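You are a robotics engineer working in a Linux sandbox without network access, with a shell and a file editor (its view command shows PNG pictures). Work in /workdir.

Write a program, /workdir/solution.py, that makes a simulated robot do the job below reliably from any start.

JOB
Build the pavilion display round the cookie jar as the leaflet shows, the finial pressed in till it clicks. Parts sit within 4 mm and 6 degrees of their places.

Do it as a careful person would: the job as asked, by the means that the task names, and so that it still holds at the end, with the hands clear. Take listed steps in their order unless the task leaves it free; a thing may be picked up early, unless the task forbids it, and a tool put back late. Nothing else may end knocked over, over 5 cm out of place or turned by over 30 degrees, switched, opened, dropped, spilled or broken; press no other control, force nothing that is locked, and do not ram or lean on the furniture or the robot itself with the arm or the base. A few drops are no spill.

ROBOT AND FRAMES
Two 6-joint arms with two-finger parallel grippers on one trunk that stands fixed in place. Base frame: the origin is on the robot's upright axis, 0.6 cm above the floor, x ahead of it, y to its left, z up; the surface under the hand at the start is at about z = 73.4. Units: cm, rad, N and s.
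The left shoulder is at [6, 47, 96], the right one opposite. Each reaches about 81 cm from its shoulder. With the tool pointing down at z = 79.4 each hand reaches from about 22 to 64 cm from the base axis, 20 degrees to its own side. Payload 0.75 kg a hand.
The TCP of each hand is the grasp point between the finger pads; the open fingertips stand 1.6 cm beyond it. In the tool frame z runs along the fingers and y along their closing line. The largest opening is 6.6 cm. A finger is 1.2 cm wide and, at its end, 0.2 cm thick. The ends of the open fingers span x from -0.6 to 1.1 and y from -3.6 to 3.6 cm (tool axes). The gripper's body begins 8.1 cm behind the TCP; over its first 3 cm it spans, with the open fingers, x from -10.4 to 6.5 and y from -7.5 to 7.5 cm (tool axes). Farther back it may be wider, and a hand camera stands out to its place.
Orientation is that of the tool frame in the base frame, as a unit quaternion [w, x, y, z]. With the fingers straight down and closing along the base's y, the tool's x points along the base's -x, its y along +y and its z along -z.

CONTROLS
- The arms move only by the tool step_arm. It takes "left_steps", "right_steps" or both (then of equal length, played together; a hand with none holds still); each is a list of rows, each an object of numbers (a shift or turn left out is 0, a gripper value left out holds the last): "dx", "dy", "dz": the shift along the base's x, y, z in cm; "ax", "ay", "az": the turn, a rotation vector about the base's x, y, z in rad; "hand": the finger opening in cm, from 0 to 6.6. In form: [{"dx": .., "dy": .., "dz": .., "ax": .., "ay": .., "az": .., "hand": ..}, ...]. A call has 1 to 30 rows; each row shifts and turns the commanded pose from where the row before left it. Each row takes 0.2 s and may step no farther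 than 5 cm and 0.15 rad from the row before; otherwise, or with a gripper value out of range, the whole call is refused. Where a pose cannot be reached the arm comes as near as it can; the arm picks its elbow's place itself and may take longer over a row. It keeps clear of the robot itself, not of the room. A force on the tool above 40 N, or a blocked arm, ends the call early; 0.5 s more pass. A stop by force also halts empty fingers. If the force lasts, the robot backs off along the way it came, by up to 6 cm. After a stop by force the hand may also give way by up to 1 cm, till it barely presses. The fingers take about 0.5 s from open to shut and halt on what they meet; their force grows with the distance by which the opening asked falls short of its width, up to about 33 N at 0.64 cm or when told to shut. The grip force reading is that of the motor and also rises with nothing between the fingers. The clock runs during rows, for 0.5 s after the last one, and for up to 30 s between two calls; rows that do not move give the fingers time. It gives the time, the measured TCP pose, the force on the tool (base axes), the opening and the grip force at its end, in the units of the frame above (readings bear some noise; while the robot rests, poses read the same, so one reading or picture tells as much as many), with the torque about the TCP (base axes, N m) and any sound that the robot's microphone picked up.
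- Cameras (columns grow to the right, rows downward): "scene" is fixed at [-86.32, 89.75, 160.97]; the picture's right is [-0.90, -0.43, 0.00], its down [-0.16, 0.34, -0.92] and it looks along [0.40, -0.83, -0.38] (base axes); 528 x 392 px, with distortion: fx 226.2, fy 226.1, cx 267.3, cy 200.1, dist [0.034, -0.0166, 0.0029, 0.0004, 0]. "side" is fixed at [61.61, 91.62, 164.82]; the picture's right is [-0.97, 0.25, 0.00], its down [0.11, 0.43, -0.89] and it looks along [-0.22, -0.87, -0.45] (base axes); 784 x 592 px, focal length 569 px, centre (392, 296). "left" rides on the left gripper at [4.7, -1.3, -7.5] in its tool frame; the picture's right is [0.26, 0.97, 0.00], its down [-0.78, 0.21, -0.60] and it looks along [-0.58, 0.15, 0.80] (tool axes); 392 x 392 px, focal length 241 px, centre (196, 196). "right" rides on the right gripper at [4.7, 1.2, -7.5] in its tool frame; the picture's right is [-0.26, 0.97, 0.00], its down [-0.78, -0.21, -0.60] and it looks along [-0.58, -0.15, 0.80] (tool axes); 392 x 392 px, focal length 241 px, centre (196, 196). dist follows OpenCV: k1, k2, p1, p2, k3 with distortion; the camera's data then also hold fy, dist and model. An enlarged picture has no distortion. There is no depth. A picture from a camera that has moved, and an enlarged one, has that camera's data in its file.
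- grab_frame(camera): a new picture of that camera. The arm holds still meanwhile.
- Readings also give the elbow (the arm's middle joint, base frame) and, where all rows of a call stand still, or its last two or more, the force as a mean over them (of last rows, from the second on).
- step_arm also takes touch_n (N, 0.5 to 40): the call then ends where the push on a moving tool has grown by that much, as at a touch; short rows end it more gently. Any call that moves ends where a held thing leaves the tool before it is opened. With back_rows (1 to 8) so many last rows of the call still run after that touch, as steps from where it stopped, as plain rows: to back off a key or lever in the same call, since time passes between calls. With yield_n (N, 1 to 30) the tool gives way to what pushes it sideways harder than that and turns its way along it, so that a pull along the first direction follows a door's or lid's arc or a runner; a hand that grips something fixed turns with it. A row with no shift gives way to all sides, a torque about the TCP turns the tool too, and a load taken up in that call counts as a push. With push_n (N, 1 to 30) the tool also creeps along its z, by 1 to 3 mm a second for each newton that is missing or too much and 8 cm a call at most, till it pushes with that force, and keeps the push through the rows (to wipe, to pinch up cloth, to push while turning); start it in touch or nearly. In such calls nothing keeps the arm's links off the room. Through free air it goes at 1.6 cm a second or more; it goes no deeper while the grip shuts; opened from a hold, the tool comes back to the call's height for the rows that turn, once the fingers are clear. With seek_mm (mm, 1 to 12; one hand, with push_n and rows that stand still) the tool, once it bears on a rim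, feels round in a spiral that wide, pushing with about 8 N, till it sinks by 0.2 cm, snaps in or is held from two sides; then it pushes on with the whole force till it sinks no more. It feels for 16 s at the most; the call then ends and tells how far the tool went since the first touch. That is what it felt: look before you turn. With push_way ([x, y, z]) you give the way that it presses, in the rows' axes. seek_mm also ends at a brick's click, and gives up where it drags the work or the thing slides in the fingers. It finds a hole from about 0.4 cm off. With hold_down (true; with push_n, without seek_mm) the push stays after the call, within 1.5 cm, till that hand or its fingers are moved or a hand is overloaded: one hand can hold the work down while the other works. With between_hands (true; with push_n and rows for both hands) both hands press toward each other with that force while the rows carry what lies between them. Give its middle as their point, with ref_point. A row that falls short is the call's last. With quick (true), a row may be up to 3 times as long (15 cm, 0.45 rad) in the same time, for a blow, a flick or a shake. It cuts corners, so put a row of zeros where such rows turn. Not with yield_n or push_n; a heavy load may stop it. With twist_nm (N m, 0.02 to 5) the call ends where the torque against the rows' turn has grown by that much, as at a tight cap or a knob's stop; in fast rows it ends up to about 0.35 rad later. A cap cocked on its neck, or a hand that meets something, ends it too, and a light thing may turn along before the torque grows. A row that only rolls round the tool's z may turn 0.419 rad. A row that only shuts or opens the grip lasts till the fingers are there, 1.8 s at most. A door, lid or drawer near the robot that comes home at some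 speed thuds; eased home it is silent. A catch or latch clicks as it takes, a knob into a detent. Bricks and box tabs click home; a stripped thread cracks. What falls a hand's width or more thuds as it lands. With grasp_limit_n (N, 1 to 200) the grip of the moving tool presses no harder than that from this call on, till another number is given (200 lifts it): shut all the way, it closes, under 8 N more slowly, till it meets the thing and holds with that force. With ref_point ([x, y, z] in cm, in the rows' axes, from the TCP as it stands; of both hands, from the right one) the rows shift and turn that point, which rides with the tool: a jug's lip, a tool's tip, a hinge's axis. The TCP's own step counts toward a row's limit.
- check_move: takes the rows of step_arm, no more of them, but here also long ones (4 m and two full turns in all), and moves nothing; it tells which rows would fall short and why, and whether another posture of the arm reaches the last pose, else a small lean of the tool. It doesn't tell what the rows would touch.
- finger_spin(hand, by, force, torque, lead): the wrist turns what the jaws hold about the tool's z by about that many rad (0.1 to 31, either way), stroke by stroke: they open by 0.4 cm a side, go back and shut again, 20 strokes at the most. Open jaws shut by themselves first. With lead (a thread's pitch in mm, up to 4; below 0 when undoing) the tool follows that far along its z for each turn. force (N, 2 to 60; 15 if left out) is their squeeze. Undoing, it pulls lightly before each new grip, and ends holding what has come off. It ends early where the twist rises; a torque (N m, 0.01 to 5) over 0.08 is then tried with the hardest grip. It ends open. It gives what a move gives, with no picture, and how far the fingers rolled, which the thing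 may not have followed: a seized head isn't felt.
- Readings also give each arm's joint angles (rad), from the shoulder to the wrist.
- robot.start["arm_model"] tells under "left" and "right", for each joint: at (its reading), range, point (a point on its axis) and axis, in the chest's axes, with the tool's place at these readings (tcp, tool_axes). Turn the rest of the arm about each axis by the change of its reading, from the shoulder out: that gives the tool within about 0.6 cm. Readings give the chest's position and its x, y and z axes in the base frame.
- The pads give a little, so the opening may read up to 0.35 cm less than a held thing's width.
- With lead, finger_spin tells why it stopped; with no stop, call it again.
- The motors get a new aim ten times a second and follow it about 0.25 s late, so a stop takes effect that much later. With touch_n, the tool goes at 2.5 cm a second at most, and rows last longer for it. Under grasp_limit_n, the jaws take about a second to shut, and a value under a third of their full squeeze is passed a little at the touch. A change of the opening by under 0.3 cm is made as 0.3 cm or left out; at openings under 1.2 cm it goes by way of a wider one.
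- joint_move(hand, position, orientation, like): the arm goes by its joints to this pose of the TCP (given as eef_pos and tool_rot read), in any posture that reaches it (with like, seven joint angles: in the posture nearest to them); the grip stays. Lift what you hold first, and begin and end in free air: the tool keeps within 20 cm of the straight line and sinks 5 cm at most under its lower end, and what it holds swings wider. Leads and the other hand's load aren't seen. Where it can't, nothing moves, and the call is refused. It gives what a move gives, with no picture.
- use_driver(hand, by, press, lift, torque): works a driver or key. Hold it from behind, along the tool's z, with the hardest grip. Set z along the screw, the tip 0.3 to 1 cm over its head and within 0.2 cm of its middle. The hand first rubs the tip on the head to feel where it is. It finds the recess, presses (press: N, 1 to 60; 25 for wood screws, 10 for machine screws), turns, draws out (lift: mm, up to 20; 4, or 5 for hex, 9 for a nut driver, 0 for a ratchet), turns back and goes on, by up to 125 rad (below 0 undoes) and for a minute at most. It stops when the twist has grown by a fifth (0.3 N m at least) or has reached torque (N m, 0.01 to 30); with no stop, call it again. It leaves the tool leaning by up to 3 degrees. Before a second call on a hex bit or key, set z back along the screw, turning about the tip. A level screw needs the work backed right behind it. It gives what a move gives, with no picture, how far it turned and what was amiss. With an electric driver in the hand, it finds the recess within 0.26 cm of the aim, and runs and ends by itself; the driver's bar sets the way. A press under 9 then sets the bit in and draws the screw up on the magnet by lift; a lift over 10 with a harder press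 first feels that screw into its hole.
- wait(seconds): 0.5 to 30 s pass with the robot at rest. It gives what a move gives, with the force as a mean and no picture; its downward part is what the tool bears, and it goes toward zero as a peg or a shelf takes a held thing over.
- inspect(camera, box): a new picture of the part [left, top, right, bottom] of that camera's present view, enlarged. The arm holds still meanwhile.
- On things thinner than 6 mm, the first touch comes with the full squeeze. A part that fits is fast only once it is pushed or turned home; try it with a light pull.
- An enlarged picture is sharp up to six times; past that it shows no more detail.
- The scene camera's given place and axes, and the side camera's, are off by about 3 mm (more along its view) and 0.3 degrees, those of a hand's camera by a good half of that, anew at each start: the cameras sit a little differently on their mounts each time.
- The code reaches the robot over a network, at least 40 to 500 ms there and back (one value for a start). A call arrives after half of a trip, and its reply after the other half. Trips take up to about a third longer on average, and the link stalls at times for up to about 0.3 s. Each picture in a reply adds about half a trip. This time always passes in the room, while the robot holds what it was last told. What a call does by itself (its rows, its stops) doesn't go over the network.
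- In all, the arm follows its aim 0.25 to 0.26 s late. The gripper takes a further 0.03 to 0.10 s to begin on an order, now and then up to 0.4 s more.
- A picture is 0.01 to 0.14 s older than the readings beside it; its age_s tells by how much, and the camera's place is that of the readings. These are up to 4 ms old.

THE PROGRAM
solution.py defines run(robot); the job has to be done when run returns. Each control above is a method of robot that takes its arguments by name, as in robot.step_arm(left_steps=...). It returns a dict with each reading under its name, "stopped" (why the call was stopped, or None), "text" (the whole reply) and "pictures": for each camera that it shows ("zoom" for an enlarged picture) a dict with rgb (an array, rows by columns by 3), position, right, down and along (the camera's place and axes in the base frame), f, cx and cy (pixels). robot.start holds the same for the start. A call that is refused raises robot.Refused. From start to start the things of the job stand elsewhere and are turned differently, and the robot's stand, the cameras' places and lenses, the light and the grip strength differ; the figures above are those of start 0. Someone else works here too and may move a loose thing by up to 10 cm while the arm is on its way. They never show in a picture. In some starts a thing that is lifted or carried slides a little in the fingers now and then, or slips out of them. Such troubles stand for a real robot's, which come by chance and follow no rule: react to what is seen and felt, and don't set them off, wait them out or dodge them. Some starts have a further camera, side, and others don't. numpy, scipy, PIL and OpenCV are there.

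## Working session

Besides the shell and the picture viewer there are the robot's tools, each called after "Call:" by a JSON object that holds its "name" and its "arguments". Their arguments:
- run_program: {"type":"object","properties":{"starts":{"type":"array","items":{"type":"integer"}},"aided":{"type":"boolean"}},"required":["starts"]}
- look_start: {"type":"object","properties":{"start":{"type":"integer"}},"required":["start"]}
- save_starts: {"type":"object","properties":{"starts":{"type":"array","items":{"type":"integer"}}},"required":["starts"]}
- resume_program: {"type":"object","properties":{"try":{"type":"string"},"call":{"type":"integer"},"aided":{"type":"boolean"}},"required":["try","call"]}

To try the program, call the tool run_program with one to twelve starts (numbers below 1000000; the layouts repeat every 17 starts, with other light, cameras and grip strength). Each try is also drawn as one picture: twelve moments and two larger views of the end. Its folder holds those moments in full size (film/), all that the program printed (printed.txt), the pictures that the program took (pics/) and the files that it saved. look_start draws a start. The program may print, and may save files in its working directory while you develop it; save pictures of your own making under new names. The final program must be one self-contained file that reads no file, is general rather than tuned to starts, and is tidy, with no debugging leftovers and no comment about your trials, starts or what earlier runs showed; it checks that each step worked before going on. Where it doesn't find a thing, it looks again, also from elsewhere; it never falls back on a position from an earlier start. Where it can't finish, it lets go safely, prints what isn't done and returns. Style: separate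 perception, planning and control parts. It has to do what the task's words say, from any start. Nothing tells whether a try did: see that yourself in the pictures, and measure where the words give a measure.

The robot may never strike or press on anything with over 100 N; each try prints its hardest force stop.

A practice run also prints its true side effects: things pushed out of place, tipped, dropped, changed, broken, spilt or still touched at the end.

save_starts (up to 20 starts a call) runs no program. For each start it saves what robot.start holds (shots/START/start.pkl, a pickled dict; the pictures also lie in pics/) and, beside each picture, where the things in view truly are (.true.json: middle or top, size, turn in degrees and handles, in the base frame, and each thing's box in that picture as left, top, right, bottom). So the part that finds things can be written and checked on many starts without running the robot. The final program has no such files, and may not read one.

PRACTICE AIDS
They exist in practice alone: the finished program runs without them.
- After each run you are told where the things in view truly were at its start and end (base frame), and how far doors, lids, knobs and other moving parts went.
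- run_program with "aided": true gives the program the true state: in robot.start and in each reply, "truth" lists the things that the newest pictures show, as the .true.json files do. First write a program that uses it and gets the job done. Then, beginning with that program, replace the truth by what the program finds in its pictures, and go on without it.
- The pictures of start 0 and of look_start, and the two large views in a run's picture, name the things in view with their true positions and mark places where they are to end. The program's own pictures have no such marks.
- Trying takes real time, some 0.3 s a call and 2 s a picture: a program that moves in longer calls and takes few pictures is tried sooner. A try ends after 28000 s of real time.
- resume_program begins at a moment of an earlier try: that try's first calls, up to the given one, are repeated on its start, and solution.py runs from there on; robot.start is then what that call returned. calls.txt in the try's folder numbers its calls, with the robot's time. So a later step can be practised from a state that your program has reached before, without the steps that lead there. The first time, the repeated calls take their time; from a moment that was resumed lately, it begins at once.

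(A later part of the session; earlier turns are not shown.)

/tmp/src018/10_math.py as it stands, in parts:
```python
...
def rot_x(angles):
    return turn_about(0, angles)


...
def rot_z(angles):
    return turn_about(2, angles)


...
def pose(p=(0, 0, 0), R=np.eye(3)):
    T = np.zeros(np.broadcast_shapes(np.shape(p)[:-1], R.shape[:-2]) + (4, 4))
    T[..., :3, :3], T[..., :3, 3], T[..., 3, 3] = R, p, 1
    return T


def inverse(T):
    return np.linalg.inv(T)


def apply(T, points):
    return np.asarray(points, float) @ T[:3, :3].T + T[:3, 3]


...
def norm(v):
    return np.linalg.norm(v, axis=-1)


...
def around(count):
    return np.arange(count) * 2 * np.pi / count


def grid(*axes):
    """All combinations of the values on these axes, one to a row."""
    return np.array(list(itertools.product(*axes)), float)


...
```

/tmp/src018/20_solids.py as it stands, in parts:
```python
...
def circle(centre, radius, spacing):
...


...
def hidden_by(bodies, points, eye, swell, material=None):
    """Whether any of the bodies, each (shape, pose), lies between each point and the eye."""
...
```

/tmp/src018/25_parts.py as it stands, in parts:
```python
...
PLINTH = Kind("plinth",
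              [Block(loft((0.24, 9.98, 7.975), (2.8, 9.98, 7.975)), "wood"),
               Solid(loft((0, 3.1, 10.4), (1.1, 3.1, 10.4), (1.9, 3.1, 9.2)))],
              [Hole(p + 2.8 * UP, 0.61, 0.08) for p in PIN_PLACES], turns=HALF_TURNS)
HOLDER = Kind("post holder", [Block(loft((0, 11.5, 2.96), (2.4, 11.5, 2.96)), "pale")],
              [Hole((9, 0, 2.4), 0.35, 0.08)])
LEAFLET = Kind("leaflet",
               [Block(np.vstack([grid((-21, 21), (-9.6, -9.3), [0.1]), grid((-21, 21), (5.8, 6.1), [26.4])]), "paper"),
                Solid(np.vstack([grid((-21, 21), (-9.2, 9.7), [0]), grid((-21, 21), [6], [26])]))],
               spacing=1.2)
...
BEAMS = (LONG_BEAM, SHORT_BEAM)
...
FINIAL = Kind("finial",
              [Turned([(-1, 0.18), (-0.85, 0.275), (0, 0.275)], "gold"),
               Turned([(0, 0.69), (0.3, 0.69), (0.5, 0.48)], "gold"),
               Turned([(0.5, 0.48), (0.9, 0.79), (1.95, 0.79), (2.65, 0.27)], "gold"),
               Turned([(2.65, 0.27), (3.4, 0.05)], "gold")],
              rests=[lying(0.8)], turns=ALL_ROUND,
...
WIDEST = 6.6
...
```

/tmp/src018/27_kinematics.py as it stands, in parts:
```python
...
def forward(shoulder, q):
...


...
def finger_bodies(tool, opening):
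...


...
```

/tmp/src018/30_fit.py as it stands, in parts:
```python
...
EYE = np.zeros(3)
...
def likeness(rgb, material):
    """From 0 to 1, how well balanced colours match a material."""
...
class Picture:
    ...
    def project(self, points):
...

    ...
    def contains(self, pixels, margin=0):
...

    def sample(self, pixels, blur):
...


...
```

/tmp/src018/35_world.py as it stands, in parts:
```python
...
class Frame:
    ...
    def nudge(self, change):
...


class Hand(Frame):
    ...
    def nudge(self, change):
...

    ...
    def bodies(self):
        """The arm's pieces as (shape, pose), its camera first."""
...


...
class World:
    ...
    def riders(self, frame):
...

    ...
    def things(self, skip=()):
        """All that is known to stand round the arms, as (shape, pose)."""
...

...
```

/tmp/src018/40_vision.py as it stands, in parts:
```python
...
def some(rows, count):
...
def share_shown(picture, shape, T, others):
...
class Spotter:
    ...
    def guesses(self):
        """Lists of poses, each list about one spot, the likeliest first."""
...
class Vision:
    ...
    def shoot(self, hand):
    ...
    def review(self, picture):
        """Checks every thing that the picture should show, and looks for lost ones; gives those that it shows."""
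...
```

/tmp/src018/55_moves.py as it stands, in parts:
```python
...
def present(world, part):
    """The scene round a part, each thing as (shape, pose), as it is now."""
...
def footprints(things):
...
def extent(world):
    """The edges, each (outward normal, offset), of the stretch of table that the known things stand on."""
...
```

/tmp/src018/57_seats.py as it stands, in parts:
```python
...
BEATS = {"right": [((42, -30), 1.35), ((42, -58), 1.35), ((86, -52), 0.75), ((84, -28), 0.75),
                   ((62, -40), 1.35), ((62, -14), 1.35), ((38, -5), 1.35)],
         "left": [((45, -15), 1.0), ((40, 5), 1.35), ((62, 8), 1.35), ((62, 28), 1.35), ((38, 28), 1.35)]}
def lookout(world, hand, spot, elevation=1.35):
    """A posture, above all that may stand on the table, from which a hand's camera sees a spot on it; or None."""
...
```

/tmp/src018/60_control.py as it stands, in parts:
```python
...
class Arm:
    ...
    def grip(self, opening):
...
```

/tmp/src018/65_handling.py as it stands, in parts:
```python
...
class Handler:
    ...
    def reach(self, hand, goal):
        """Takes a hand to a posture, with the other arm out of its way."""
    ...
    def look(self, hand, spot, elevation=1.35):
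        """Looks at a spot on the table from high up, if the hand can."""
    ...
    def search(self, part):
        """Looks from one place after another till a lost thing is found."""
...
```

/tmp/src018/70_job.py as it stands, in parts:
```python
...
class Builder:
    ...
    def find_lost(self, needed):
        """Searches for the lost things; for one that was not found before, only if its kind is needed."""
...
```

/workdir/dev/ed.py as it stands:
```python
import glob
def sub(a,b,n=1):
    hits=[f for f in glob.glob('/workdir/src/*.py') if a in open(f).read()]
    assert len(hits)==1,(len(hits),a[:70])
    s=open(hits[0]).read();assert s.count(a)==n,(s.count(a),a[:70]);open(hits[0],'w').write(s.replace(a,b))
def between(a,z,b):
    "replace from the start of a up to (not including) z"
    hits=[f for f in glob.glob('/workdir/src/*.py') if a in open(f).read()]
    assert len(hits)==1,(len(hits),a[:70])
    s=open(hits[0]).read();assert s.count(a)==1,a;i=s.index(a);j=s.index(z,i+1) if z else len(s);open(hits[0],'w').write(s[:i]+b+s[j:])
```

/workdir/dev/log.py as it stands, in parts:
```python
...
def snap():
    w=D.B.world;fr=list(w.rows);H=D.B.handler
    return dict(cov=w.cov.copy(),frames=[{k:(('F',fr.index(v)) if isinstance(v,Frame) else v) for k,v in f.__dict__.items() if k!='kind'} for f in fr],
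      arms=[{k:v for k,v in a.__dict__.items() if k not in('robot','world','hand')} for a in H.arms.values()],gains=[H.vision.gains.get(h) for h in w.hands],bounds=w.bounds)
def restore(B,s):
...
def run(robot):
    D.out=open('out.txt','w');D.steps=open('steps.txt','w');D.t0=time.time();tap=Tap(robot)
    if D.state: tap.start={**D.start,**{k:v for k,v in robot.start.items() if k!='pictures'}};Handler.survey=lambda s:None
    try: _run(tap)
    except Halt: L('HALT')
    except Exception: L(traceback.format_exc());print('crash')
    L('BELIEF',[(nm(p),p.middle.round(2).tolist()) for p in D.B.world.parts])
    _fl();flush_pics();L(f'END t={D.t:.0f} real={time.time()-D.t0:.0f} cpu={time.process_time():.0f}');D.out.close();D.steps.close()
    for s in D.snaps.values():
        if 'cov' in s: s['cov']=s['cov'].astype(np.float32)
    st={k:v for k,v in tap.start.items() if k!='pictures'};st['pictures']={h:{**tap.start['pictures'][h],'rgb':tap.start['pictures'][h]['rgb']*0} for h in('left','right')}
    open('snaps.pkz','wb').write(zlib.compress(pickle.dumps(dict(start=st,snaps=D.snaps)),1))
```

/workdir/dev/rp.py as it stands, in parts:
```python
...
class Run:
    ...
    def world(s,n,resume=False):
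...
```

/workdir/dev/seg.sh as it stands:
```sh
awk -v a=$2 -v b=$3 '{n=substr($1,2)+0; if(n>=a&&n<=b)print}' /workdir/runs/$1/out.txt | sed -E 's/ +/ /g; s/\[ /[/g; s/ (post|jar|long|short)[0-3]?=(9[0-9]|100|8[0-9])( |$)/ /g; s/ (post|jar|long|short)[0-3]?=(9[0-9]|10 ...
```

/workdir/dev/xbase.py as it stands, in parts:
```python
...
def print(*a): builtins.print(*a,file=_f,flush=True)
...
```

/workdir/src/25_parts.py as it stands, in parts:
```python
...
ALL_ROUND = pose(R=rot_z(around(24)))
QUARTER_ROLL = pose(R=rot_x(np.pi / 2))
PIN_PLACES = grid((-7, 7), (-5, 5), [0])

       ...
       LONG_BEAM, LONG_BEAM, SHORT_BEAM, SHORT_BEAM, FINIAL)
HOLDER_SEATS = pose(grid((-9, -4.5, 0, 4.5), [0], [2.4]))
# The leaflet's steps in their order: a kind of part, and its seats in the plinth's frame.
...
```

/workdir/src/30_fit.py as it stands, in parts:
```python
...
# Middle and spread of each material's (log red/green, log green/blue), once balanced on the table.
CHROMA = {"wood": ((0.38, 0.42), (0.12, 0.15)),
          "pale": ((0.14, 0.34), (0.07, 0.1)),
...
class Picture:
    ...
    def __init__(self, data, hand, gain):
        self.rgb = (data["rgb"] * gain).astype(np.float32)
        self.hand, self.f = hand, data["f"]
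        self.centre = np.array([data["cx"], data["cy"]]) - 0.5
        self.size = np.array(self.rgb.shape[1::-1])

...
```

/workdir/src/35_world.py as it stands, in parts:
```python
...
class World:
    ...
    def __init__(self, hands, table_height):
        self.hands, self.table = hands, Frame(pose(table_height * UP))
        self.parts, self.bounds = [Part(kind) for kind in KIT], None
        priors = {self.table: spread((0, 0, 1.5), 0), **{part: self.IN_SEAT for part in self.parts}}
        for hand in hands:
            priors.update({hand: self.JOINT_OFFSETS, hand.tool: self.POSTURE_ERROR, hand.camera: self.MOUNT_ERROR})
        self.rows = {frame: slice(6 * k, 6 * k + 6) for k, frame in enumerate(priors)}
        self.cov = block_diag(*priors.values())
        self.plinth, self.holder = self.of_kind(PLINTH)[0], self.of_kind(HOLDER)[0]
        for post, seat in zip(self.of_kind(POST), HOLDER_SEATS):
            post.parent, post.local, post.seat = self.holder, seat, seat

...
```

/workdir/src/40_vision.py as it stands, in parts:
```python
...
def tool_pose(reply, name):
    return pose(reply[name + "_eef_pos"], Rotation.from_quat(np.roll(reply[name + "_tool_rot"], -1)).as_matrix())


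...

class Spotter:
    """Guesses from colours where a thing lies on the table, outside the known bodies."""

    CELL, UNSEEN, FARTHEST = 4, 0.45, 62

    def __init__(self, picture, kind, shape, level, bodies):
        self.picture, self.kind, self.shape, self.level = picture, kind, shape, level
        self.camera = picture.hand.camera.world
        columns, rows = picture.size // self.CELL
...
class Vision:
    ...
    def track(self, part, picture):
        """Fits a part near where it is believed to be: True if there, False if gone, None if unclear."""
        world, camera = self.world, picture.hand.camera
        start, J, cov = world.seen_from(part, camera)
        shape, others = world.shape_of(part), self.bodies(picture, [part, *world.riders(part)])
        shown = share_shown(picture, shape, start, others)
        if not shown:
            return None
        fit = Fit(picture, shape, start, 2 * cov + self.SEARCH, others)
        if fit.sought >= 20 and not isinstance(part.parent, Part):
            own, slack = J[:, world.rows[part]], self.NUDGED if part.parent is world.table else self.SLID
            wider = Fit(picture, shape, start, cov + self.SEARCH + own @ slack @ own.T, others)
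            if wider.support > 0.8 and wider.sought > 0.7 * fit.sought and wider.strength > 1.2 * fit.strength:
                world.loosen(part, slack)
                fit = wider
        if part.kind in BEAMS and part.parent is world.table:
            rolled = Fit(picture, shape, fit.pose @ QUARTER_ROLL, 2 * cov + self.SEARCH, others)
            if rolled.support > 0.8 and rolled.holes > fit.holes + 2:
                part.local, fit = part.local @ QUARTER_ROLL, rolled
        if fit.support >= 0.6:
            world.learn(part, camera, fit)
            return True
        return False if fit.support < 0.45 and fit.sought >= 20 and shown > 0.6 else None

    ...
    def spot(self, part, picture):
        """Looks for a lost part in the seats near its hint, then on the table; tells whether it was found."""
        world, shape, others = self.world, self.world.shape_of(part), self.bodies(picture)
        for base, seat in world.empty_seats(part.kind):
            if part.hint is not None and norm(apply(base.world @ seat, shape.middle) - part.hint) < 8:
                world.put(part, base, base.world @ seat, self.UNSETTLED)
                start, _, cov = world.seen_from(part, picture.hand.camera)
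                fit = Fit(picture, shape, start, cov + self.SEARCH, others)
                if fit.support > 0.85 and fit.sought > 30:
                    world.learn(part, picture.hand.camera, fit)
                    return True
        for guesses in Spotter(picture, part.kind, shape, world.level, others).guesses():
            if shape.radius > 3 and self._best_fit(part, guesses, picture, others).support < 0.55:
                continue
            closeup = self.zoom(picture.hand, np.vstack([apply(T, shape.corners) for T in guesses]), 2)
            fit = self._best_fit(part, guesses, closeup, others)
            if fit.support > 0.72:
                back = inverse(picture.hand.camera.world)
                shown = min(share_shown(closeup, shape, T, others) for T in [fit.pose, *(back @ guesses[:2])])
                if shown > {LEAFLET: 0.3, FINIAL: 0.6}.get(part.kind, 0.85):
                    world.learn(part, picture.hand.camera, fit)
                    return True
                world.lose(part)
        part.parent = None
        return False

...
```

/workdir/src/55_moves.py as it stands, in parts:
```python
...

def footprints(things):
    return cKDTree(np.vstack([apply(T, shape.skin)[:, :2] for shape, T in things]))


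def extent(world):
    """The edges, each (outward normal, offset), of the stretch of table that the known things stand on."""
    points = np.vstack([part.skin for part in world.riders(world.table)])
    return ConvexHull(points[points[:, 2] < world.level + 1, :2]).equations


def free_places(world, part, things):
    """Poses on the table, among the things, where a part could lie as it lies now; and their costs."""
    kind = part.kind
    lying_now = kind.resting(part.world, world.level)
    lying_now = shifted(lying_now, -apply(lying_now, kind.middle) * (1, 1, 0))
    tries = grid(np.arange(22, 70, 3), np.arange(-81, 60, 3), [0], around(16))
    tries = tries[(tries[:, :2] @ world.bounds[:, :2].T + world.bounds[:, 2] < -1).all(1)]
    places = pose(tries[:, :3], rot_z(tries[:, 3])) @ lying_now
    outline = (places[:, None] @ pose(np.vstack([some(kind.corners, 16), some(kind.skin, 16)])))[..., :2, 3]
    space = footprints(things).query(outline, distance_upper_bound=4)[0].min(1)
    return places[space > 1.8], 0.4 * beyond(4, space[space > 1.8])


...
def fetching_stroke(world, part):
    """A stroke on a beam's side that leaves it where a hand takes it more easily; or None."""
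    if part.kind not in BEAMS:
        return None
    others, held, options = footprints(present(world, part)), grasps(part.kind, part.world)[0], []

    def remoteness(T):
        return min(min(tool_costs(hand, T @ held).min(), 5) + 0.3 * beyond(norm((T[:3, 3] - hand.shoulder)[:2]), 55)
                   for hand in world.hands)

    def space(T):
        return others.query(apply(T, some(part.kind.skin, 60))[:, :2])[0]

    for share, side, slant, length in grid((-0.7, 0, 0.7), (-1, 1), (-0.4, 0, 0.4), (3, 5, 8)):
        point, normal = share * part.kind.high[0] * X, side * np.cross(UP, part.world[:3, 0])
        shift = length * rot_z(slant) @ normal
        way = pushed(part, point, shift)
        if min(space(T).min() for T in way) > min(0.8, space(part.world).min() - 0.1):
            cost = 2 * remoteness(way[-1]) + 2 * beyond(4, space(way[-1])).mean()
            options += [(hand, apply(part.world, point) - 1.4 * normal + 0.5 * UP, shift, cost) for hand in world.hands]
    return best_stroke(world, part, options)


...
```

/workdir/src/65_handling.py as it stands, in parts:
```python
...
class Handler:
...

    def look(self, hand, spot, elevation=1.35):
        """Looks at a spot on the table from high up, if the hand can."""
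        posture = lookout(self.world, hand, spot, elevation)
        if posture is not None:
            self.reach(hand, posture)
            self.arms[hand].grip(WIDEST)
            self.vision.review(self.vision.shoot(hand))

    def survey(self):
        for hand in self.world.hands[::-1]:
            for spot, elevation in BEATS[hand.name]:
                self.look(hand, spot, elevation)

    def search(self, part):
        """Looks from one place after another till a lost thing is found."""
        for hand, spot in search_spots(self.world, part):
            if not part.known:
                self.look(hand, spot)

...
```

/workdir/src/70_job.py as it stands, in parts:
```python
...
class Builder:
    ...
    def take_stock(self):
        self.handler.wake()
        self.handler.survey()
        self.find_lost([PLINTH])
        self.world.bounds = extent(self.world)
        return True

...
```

View /tmp/m.jpg

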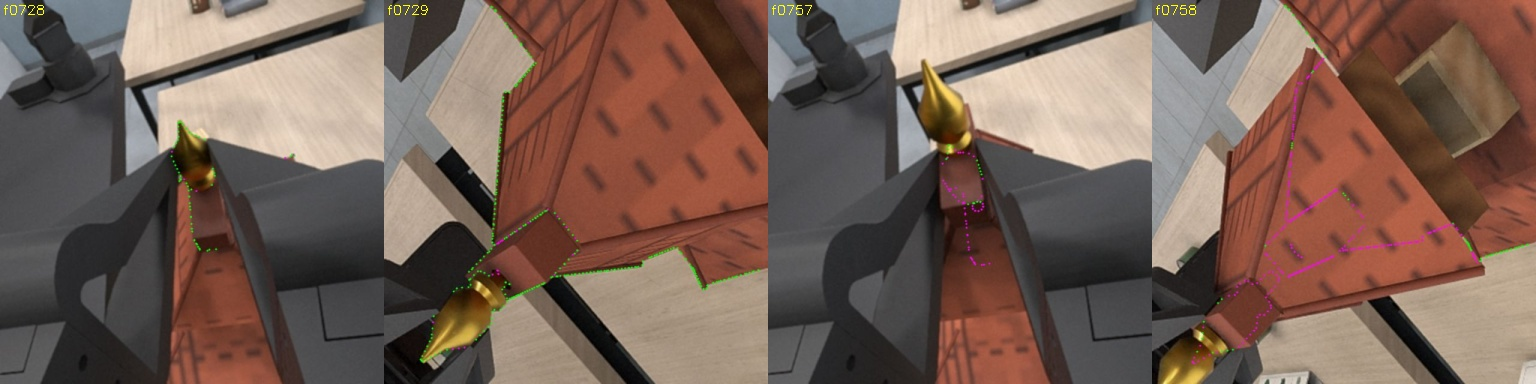

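```bash
cd /workdir; sh dev/seg.sh 018_start170000 640 710 200; grep -E "^\[(68[0-6]|69[1-7])\]" runs/018_start170000/steps.txt | sed -E 's/ +/ /g'; cat dev/y2.py | cut -c1-200 | head -30; cat dev/build.py
```

```text
[640] see #640l finial=100w
[642] settle True 2 [0.02 0.19 -0.26]
[644] glide 0.17 2 [-0.03 -0. 0.18] [-12.4 9.8 3.3]
[645] see #645l finial=96w
[649] glide 0.03 4 [-0.08 0.06 0. ] [-12.4 11.5 3.3]
[650] held 4.28
[653] glide 0.04 3 [-0.06 -0.03 -0.04] [1.8 -2.6 -6.3]
[653] LAY finial left cost 6.5 lean 0.30>0.30 open 6.6 at [52.52 8.01 75.02] to table [29.82 -9.22 0.8 ] t=927 real=1029 cpu=51
[654] see #654l finial=98w/0.12(-0.0,0.1,-0.2)
[656] see #656l finial=100w/0.02(0.1,0.1,-0.0)
[659] glide 1.47 3 [0.1 -0.38 1.39] [4.1 -8.9 1.6]
[668] glide 0.32 9 [0.01 -0.21 0.27] [-2.6 3.8 7.8]
[674] glide 0.20 4 [0.03 0.06 -0.23] [3.7 -7.8 -4.3]
[675] see #675l plinth=91w holder?54w post3=100 finial=98w
[675] PICK finial right cost 2.2 lean 0.60>0.97 open 3.8 at [31.14 -9.24 73.77] to plinth [0. -0. 28.7] t=952 real=1053 cpu=52
[678] see #678r holder?37w finial=100w/0.15(0.1,0.1,-0.0)
[680] glide 0.02 2 [0.12 0.06 -0.08] [13.6 12.7 -5.1]
[681] see #681r holder?32 finial=100w
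[686] glide 1.61 5 [0.81 0.21 1.44] [-2.8 -3.8 5.1]
[686] SETBACK the fingers met something on the way to the finial
[686] PICK finial right cost 3.1 lean 0.30>1.27 open 3.8 at [31.15 -9.29 73.76] to plinth [0. -0. 28.7] t=972 real=1065 cpu=53
[688] see #688r holder?41w finial=100w
[690] settle True 2 [0.08 0.23 0.11]
[692] glide 0.05 2 [0.02 0.07 0.03] [2.3 3.3 3.9]
[693] see #693r holder?30 finial=93w
[697] glide 1.12 4 [0.3 0.14 1.13] [-4.8 -8.9 5.1]
[697] SETBACK the fingers met something on the way to the finial
[697] PICK finial right cost 2.8 lean 0.60>0.97 open 3.8 at [31.14 -9.3 73.76] to plinth [-0. -0. 28.7] t=984 real=1073 cpu=54
[699] see #699r holder?40w finial=100w
[701] glide 0.05 2 [0.05 0.12 -0.02] [13.3 13.8 -5.4]
[702] see #702r holder?35 finial=100w
[708] glide 1.62 6 [0.92 0.14 1.44] [-7.6 -9.4 6.9]
[708] SETBACK the fingers met something on the way to the finial
[708] PICK finial right cost 3.5 lean 0.30>1.27 open 3.8 at [31.14 -9.31 73.76] to plinth [-0. -0. 28.7] t=998 real=1083 cpu=54
[680] r [33.99 -8.76 77.15] [ 0.12 0.06 -0.08] [ 0.25 -0.09 0.02] [ 0.17 -3.13 0.49 0.07 -0.03 -0.23] [13.6 12.7 -5.1] 0.059
[682] r [33.59 -8.81 76.39] [0.18 0.03 0.09] [ 0.11 -0.19 0.01] [ 0.26 -3.2 0.92 0.22 -0.28 -0.22] [14.4 13. -5.7] 0.059
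[683] r [33.17 -8.89 75.83] [ 0.15 -0.04 0.23] [ 0.31 -0.19 -0.12] [ 0.44 -2.79 0.64 0.18 -0.1 -0.07] [ 3.9 3.9 -3.9] 0.058
[684] r [32.79 -8.97 75.32] [0.34 0.12 0.72] [ 0.72 -0.12 -0.03] [ 0.74 0.2 1.06 -0.06 -0.65 0.2 ] [ 7.7 1.2 14.8] 0.051
[685] r [32.73 -8.99 75.23] [0.4 0.13 0.82] [ 0.85 -0.21 0.01] [ 1.07 0.91 1.5 -0.34 -1.2 0.56] [12.8 3.8 22.1] 0.051
[691] r [33.15 -8.81 78.62] [ 0.02 0.08 -0.09] [ 0.39 -0.17 0.08] [ 0.1 -0.37 0.24 -0.02 0.05 -0.02] [2.2 2.5 2.9] 0.057
[692] r [32.85 -8.98 77.72] [0.02 0.07 0.01] [0.06 0. 0.29] [ 0.05 -0.48 0.49 0.01 -0.26 0.33] [2.3 3.3 3.9] 0.057
[694] r [32.61 -8.97 76.9 ] [-0.04 0.07 -0. ] [ 0.03 0.06 -0.05] [ 0.04 -0.46 0.61 0.03 -0.31 -0.19] [2.3 2.1 2.9] 0.057
[695] r [32.34 -9.04 76.04] [-0.01 -0.1 -0.02] [-0.07 0.03 -0.09] [ 0.16 -0.31 0.38 0.04 -0.24 -0.23] [2.5 2.8 3. ] 0.057
[696] r [32.07 -9.12 75.15] [0.22 0.12 0.75] [ 0.29 -0.09 0.29] [ 0.29 0.32 0.86 0.18 -1.14 0.01] [ 2.9 -1.7 18.4] 0.057
import pickle
def run(robot):
    log=[];world=new_world(robot.start);H=Handler(robot,world)
    for hand, arm in H.arms.items():
        arm.anchor()
        arm.follow(straight(hand, hand.joints, max(world.level + 36 - hand.world[2, 3], 1) * UP))
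    for hand, arm in H.arms.items(): arm.follow(np.linspace(hand.joints, PARKED, 30))
    for hand in world.hands[::-1]:
        arm=H.arms[hand]
        for spot,e in BEATS[hand.name]:
            arm.follow(np.linspace(hand.joints,lookout(world,hand,spot,e),30))
            r=robot.grab_frame(camera=hand.name);d=r['pictures'][hand.name];big=np.zeros((1176,1176,3),np.uint8)
            for u,v in grid((0,130,260),(0,130,260)).astype(int).tolist():
                z=robot.inspect(camera=hand.name,box=[u,v,u+132,v+132])['pictures']['zoom'];s=3*d['f']/z['f']
                M=np.array([[s,0,3*d['cx']-.5-s*(z['cx']-.5)],[0,s,3*d['cy']-.5-s*(z['cy']-.5)]])
                cv2.warpAffine(z['rgb'],M,(1176,1176),big,cv2.INTER_CUBIC,cv2.BORDER_TRANSPARENT)
            log.append(dict(d,h=hand.name,q=[h.readings for h in world.hands],truth=r.get('truth'),big=cv2.imencode('.jpg',big[...,::-1],[1,98,7,0x111111])[1]))
        arm.follow(np.linspace(hand.joints,PARKED,30))
    pickle.dump(dict(start=robot.start,log=log),open('log.pkl','wb'))
import glob,sys
s=''.join(open(f).read() for f in sorted(glob.glob('/workdir/src/*.py'))).rstrip()+'\n'
for f in sys.argv[1:]: s+='\n\n'+open(f'/workdir/dev/{f}.py').read()
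open('/workdir/solution.py','w').write(s)
compile(s,'s','exec');print(len(s.splitlines()),'lines')
```

```bash
cd /workdir; sh dev/seg.sh 018_start170007 415 510 180 | grep -v " see "; grep -E "^\[(44[0-9]|45[0-9])\]" runs/018_start170007/steps.txt | sed -E 's/ +/ /g'
```

```text
[415] glide -0.19 2 [-0.14 -0.03 -0.19] [-0.5 1.2 2.8]
[419] glide -0.03 3 [0.15 0.01 -0.02] [-8.8 7.6 3.6]
[423] settle True 4 [0.08 0.02 0.02]
[424] held 1.49
[428] glide -0.21 4 [0.07 -0.1 0.21] [0.8 -1.3 -6. ]
[428] SET long0 left cost 3.9 lean 0.15>1.57 open 3.8 at [47.08 10.12 75.87] to plinth [0. 5. 13.6] t=574 real=559 cpu=44
[435] glide 0.25 1 [0.1 0.14 -0.21] [7.2 -6.6 -6.5]
[437] misfit [0.02 0.25 6.56] [0.02 0.25 6.71] inhand [-0.1 0.01 0. -0.01 -0. 0. ]
[439] glide -0.06 2 [0. -0.02 -0.05] [-9. 7.5 4.6]
[441] misfit [0.04 0.13 4.36] [0.04 0.07 4.44] inhand [-0.07 -0.01 -0.05 -0.01 -0.01 -0. ]
[448] settle True 7 [0.08 0. 0.08]
[460] glide 0.17 12 [0.13 -0.02 0.16] [-7.4 6.8 10.3]
[462] misfit [0.15 -0.03 3.51] [0.16 -0.02 3.89] inhand [-0.05 -0.02 -0.11 -0.01 -0. -0.02]
[462] RETRY long0
[467] glide 0.09 5 [0.03 0.02 -0.09] [0.1 0.1 -5.5]
[469] misfit [0.15 0.02 5.09] [0.16 -0. 5.49] inhand [-0.04 -0.03 -0.13 -0.01 -0. -0.02]
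[470] glide 0.15 1 [0.2 0.06 0.11] [-4.7 4.4 3.5]
[472] misfit [0.18 0.11 4.7 ] [0.19 -0.06 4.63] inhand [0.01 -0.03 -0.14 -0.01 -0.01 -0.02]
[475] settle True 3 [-0.01 -0.05 -0.12]
[482] glide 0.35 7 [-0.03 -0.02 0.18] [3.9 -1. 3.4]
[484] misfit [0.06 -0.11 3.33] [0.06 0.06 3.89] inhand [-0.05 -0.01 -0.05 -0.02 0. -0.04]
[484] RETRY long0
[489] glide 0.06 5 [0.04 -0.02 -0.06] [-0.6 0.1 -4.5]
[491] misfit [-0.02 -0.03 5.25] [-0.01 0.03 5.6 ] inhand [-0.02 -0.04 -0.13 -0.03 -0. -0.02]
[492] glide -0.22 1 [-0.03 -0.02 -0.22] [1.8 -3.7 3.4]
[494] misfit [-0.15 0.12 4.35] [-0.15 0.02 4.27] inhand [0.17 -0.04 -0.15 -0.02 -0.01 -0.02]
[496] settle True 2 [0.05 0.02 -0.21]
[503] glide 0.61 7 [0.09 -0.05 0.63] [8. -6.4 3.7]
[505] misfit [-0.26 0.19 3.92] [-0.26 0.1 3.97] inhand [0.57 -0.03 -0.15 -0.02 -0.01 -0.02]
[505] RETRY long0
[508] glide 0.11 3 [-0.13 -0.03 -0.11] [-0.4 -1.2 -6.3]
[510] misfit [-0.52 0.14 5.16] [-0.52 0.15 5.19] inhand [0.72 -0.04 -0.22 -0.02 -0.01 -0.01]
[442] l [46.71 -8.33 91.41] [-0.2 -0.01 -0.05] [ 0.42 -0.26 -0.22] [-0.08 -0.14 -1.03 -0.23 0.44 0.16] [-10.1 9.2 4.4] 0.050
[443] l [46.71 -8.33 91.41] [-0.21 -0.07 -0.2 ] [ 0.18 0.03 -0.4 ] [ 0.2 -0.28 -1.06 -0.58 0.29 0. ] [-10.3 8.3 5.2] 0.050
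[444] l [46.71 -8.33 91.41] [ 0.28 -0.01 0.14] [-0.14 0.22 0.24] [ 0.06 -2.99 -0.51 -0.65 0.13 0.64] [-2.5 1.7 -6.3] 0.050
[445] l [46.71 -8.33 91.41] [ 0.1 0.04 -0.09] [0.16 0. 0.27] [-0.12 -3.01 0.12 -0.48 0.38 0.48] [ 11.1 -10.1 -7.5] 0.050
[446] l [46.71 -8.33 91.41] [-0.11 0.02 -0.28] [0.41 0.26 0.09] [-0.03 -2.98 -0.25 0.17 0.63 -0.17] [ 11.1 -10.6 -7.1] 0.050
[447] l [46.71 -8.33 91.41] [-0.19 0.07 -0.12] [ 0.24 0.29 -0.36] [ 0.08 -2.83 -0.88 -0.3 0.48 0.23] [ 2.2 -3. -5.6] 0.050
[448] l [46.71 -8.33 91.41] [0.08 0.02 0.06] [ 0.12 -0.22 -0.17] [-0.06 -0.42 -0.62 -0.82 -0.1 0.47] [-8.7 9. 4.5] 0.050
[449] l [46.77 -8.31 91.17] [ 0.18 0.07 -0.17] [0.01 0.09 0.46] [-0.1 -0.57 -0.63 -0.3 0.29 0.12] [-8.2 7.5 3.9] 0.050
[450] l [46.72 -8.33 90.72] [0.17 0.09 0.34] [-0.43 0.06 0.27] [-0.22 -0.16 -0.67 0.05 0.19 0.15] [-4.3 4. 4.9] 0.050
[451] l [46.73 -8.32 90.78] [-0.01 -0.03 0.25] [-0.37 0.12 -0.08] [-0.21 -0.05 -0.58 0.19 -0.31 0.4 ] [-9.4 8.6 5.8] 0.050
[452] l [46.73 -8.33 90.73] [-0.07 -0.02 0.13] [-0.38 0.65 0.14] [-0.1 0.12 -0.11 0.73 -0.42 0.71] [ 3.9 -2.8 5.2] 0.050
[453] l [46.71 -8.33 90.61] [0.02 0.06 0.18] [-0.21 1.04 0.12] [ 0.08 0.43 -0.78 0.84 -0.35 1.72] [-6.3 6.3 8.8] 0.050
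[454] l [46.71 -8.33 90.61] [-0.06 -0. 0.24] [-0.25 0.19 -0.23] [ 0.06 0.64 -0.82 0.66 -0.1 2.16] [-7.8 6.5 10.1] 0.050
[455] l [46.71 -8.33 90.61] [0.24 0.06 0.21] [-0.58 0.17 0.31] [-0.08 0.56 -0.59 0.39 -0.34 2.2 ] [-7.1 7.6 8.7] 0.050
[456] l [46.71 -8.33 90.61] [0.08 0. 0.45] [ 0.21 -1.6 0.14] [-0.12 -2.36 0.1 0.27 -0.04 0.92] [ 6.3 -5.6 -1.7] 0.047
[457] l [46.73 -8.33 90.76] [-0.07 0.03 0.07] [ 0.25 0.3 -0.1 ] [-0.12 -0.08 -0.17 -0.09 0.33 0.38] [-0.6 0.2 4.3] 0.047
[458] l [46.71 -8.33 90.61] [0. 0.06 0.25] [-0.34 0.62 0.08] [-0.14 0.24 -0.79 0.1 0.21 0.93] [-4.4 5.2 6.2] 0.047
[459] l [46.71 -8.33 90.61] [0.12 0.01 0.14] [-0.19 0.58 0.26] [-0.17 0.34 -0.73 0.34 0.05 1.49] [-7.3 9.1 7.4] 0.047
```

```bash
cd /workdir; grep -o "holder[=?!][0-9a-z/.(),-]*\|LOSE holder\|SPOT:holder[^ ]*\|^\[[0-9]*\] PICK [a-z0-9]*" runs/018_start170000/out.txt | tr '\n' ' '; echo; grep BELIEF runs/018_start170000/out.txt | grep -o "'holder[^)]*"; echo;  sh dev/seg.sh 018_start170007 0 428 400 | grep -o "#[0-9]*[lr]\|[a-zA-Z:]*long[01][^ ]*\|PICK.*lean [^ ]*" | tr '\n' ' ' | sed -E 's/(#[0-9]*[lr] )+(#[0-9]*[lr])/\2/g'; cd runs; python ../dev/mont.py /tmp/m.jpg 018_start170000/f0675.jpg 018_start170000/f0678.jpg 018_start170007/f041[0-9].jpg -c 4 -s 0.6
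```

```text
LOSE holder SPOT:holder88/374(-0.2,4.6,-0.0) holder=71w holder=61w/0.25(-0.1,4.6,-0.1) holder?9w [50] PICK jar [112] PICK post0 holder=84w/0.16(-0.1,4.6,-0.1) holder=85w [164] PICK post1 holder=87w/0.23(-0.0,4.6,-0.1) holder=87w [223] PICK post2 holder=81w/0.19(-0.0,4.6,-0.1) holder=83w [283] PICK post3 holder=72w/0.23(0.0,4.6,-0.1) holder=73w [340] PICK long0 [382] PICK long1 [413] PICK long1 [458] PICK short0 holder?52 holder?28 [506] PICK short1 [551] PICK wide [594] PICK steep [637] PICK finial holder?54w [675] PICK finial holder?37w holder?32 [686] PICK finial holder?41w holder?30 [697] PICK finial holder?40w holder?35 [708] PICK finial holder?60w holder?43 [720] PICK finial holder?58w holder?50w [728] PICK finial holder?58w holder?26 [737] PICK finial holder?44w holder?29 
'holder', [30.68, 7.72, 74.18]

#31r long0 SPOT:long079/96(0.9,-3.6,0.1) long1 nospot:long1100/38 #40r long0=67w/0.37(0.7,-3.2,0.0) long1 nospot:long157/93 #50l long0?39w SPOT:long199/113(-0.4,-0.3,-0.1) #56l long0=87w long1=100w #59l long0=86w long1=100w #61l long0=94w long1=100w/0.16(-0.0,-0.5,-0.2) #63l long0=92w long1=98w PICK jar right cost 0.0 lean 0.00>0.00 #124l long0=87w long1=100w PICK short0 right cost 9.3 lean 0.60>0.60 #175l long0=97w long1=100w PICK post3 right cost 0.4 lean 0.31>0.31 #179r long0?66w long1=99w #183r long0?63w long1=99w #228r PICK post2 right cost 0.6 lean 0.45>0.45 #232r long0=63w long1=97w #235r long0=75w long1=94w #287r PICK post0 left cost 1.5 lean 0.60>0.60 #292l long1=100w #296l long1=99w #316r long0=95w long1=100w #347l PICK post1 right cost 1.4 lean 0.60>0.60 #352r long0=70w long1=99w #357r long0=65w long1=96w #407r PICK long0 left cost 3.9 lean 0.15>1.57 #413l long0=86w long1=100w #416l long0=100w long1=100w long0 
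```

View /tmp/m.jpg

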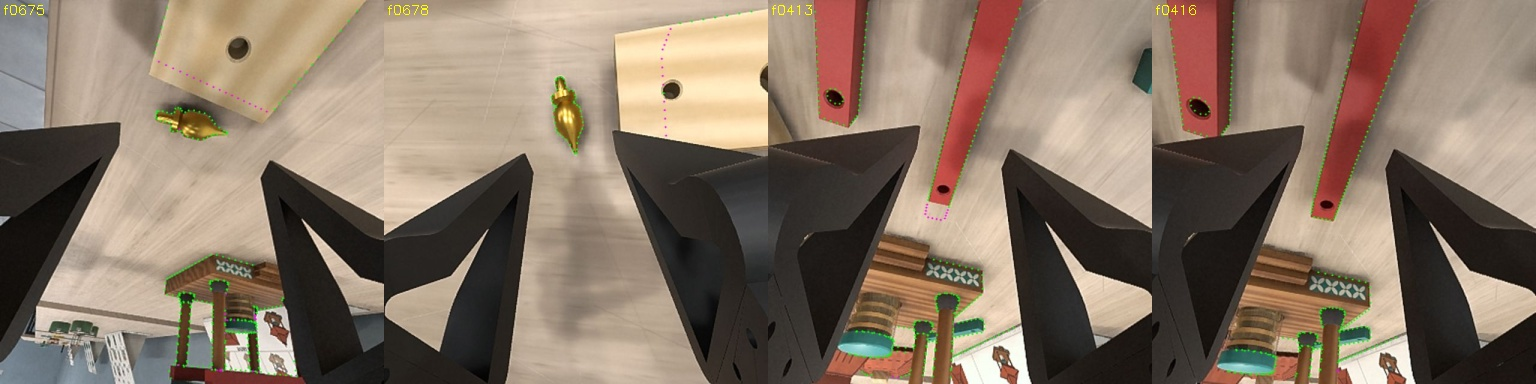

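```bash
cd /workdir/dev; cat > t20.py <<'E'
from rp import *
ims=[]
for name in sys.argv[1:]:
    R=Run(name);ns=[n for n in sorted(R.files) if n<70];w1=R.world(ns[-1])
    xs,ys=np.arange(90,5,-.5),np.arange(60,-100,-.5);G=grid(xs,ys,[w1.level]);acc=[]
    for n in ns:
        w,pic=R.pic(n)
        if pic.f>300: continue
        h=pic.hand;h1=w1.hands[w.hands.index(h)];h.offsets=h1.offsets;h.camera.local=h1.camera.local;h.nudge(np.zeros(6))
        P=apply(inverse(h.camera.world),G);px=pic.project(P);ok=pic.contains(px,2)&(P[:,2]>0)&(norm(P)<75)
        ok[ok]=~hidden_by([(s,inverse(h.camera.world)@T) for s,T in h.bodies()[4:]],P[ok],EYE,.15)
        rgb=pic.sample(px.reshape(len(xs),len(ys),2),.6);rgb[~ok.reshape(len(xs),-1)]=np.nan;acc.append(rgb)
    im=np.nan_to_num(np.nanmedian(acc,0)).clip(0,255).astype(np.uint8)[...,::-1].copy()
    for x in(20,30): im[int((90-x)*2),::6]=(0,0,255)
    for h in('left','right'):
        p=R.start[h+'_eef_pos'];cv2.circle(im,(int((60-p[1])*2),int((90-p[0])*2)),3,(255,0,0))
    cv2.putText(im,name[9:],(2,12),0,.45,(0,255,255));ims.append(im)
cv2.imwrite('/tmp/m.jpg',np.vstack([np.hstack(ims[i:i+4]) for i in range(0,len(ims),4)]))
E
python t20.py $(cd ../runs; ls -d 017_* 018_* | sort -V) 2>&1 | grep -v -i "warn\|nan"
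```

```text
(no output)
```

View /tmp/m.jpg

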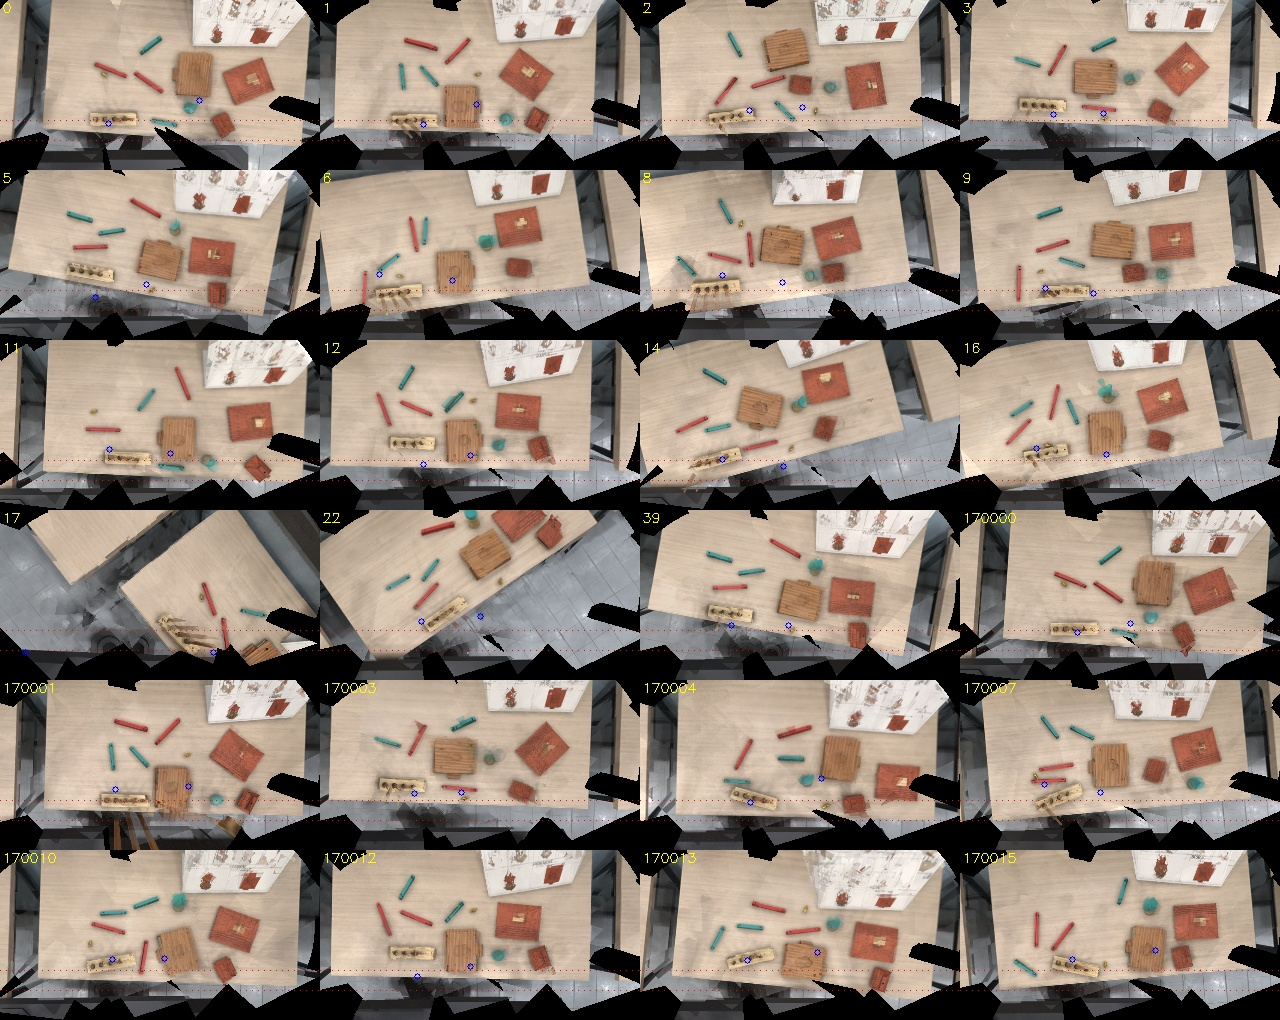

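```bash
cd /workdir/dev; python - <<'E'
from ed import *
# holes decide how beams and the holder lie
between('''        if part.kind in BEAMS and part.parent is world.table:
            rolled''','''        if fit.support >= 0.6:''','''        if part.kind in TOLD_BY_HOLES and part.parent is world.table and fit.holes < -3:
            return False
''')
sub('''            if fit.support > 0.72:
                back = inverse(picture.hand.camera.world)
                shown = min(share_shown(closeup, shape, T, others) for T in [fit.pose, *(back @ guesses[:2])])
                if shown > {LEAFLET: 0.3, FINIAL: 0.6}.get(part.kind, 0.85):
''','''            if fit.support > 0.72:
                back = inverse(picture.hand.camera.world)
                shown = min(share_shown(closeup, shape, T, others) for T in [fit.pose, *(back @ guesses[:2])])
                plain = fit.holes > 1 or part.kind not in TOLD_BY_HOLES
                if plain and shown > {LEAFLET: 0.3, FINIAL: 0.6}.get(part.kind, 0.85):
''')
sub('''QUARTER_ROLL = pose(R=rot_x(np.pi / 2))
''','')
sub('''HOLDER_SEATS = pose(''','''# Kinds whose outline does not tell which way round they lie.
TOLD_BY_HOLES = (HOLDER, *BEAMS)
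HOLDER_SEATS = pose(''')
# the table's extent
sub('''CHROMA = {"wood"''','''CHROMA = {"table": ((0.11, 0.12), (0.04, 0.045)),
          "wood"''')
sub('''        self.hand, self.f = hand, data["f"]''','''        self.hand, self.readings, self.f = hand, hand.readings, data["f"]''')
sub('self.parts, self.bounds =','self.parts, self.brink =')
between('def extent(world):','def free_places','')
sub('''def footprints(things):
    return cKDTree(np.vstack([apply(T, shape.skin)[:, :2] for shape, T in things]))''','''def footprints(world, things):
    """A search tree of the points, seen from above, that are covered by things or are off the table."""
    return cKDTree(np.vstack([apply(T, shape.skin) for shape, T in things] + [world.brink])[:, :2])''')
between('''    tries = grid(np.arange(22, 70, 3)''','''    return places[space''','''    taken, tries = footprints(world, things), grid(np.arange(24, 66, 3), np.arange(-66, 40, 3), [0], around(16))
    tries = tries[taken.query(tries[:, :2])[0] > 2.5]
    places = pose(tries[:, :3], rot_z(tries[:, 3])) @ lying_now
    outline = (places[:, None] @ pose(np.vstack([some(kind.corners, 16), some(kind.skin, 16)])))[..., :2, 3]
    space = taken.query(outline, distance_upper_bound=4)[0].min(1)
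''')
sub('footprints(present(world, part))','footprints(world, present(world, part))')
sub('''class Spotter:''','''def brink(world, pictures):
    """Points at the table's level that are neither amid the known things nor shown to be bare table."""
    points = grid(np.arange(10, 84, 2), np.arange(-84, 58, 2), [world.level])
    votes = np.zeros(len(points))
    for picture in pictures:
        hand = picture.hand
        camera = forward(hand.shoulder, picture.readings + hand.offsets) @ hand.camera.local
        pixels = picture.project(apply(inverse(camera), points))
        bodies = world.things() + finger_bodies(camera @ inverse(hand.camera.local), WIDEST)
        shown = picture.contains(pixels, 2) & ~hidden_by(bodies, points, camera[:3, 3], 0.15)
        votes += shown * (likeness(picture.sample(pixels[None], 1)[0], "table") - 0.6)
    feet = np.vstack([part.skin for part in world.riders(world.table)])
    edges = ConvexHull(feet[feet[:, 2] < world.level + 1, :2]).equations
    return points[(votes <= 0) & (points[:, :2] @ edges[:, :2].T + edges[:, 2] > 1).any(1)]


class Spotter:''')
sub('''        self.handler.survey()
        self.find_lost([PLINTH])
        self.world.bounds = extent(self.world)
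''','''        pictures = self.handler.survey()
        self.find_lost([PLINTH])
        self.world.brink = brink(self.world, pictures)
''')
between('''    def look(self, hand, spot''','''    def search(self''','''    def look(self, hand, spot, elevation=1.35):
        """Looks at a spot on the table from high up; gives the picture, or None if the hand cannot see it."""
        posture = lookout(self.world, hand, spot, elevation)
        if posture is None:
            return None
        self.reach(hand, posture)
        self.arms[hand].grip(WIDEST)
        picture = self.vision.shoot(hand)
        self.vision.review(picture)
        return picture

    def survey(self):
        """Looks over the whole table, and gives the pictures."""
        pictures = [self.look(hand, *beat) for hand in self.world.hands[::-1] for beat in BEATS[hand.name]]
        return [picture for picture in pictures if picture]

''')
E
sed -i 's/bounds=w.bounds/brink=w.brink/; s/w.bounds=s\[.bounds.\]/w.brink=s.get("brink",np.zeros((1,3)))/; s/Handler.survey=lambda s:None/Builder.take_stock=lambda s:True/' log.py
cat > t21.py <<'E'
from rp import *
ims=[];out={}
for name in sys.argv[1:]:
    R=Run(name);ns=[n for n in sorted(R.files) if n<70];w1=R.world(ns[-1]);P=[]
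    for n in ns:
        w,pic=R.pic(n)
        if pic.f<300 and len(P)<12: pic.hand=w1.hands[w.hands.index(pic.hand)];P.append(pic)
    t=time.time();b=brink(w1,P);im=np.full((170,320,3),255,np.uint8);px=lambda p:np.c_[(60-p[:,1])*2,(90-p[:,0])*2].astype(np.int32)
    for p in px(b): cv2.circle(im,tuple(p.tolist()),1,(150,150,150),-1)
    for p in w1.parts:
        if p.known: cv2.polylines(im,[cv2.convexHull(px(p.skin))],True,(0,0,255))
    if w1.plinth.known and name[9:] not in('17','22'): out.setdefault(int(name[9:])%17,(b,w1.plinth.middle))
    cv2.putText(im,name[9:],(2,12),0,.45,(255,0,0));ims.append(im)
print(time.time()-t,sorted(out));pickle.dump(out,open('brinks.pkl','wb'))
cv2.imwrite('/tmp/m.png',np.vstack([np.hstack(ims[i:i+4]) for i in range(0,len(ims),4)]))
E
python t21.py $(cd ../runs; ls -d 017_* 018_* | sort -V)
```

```text
0.0913546085357666 [0, 1, 2, 3, 4, 5, 6, 7, 8, 9, 10, 11, 12, 13, 14, 15, 16]
```

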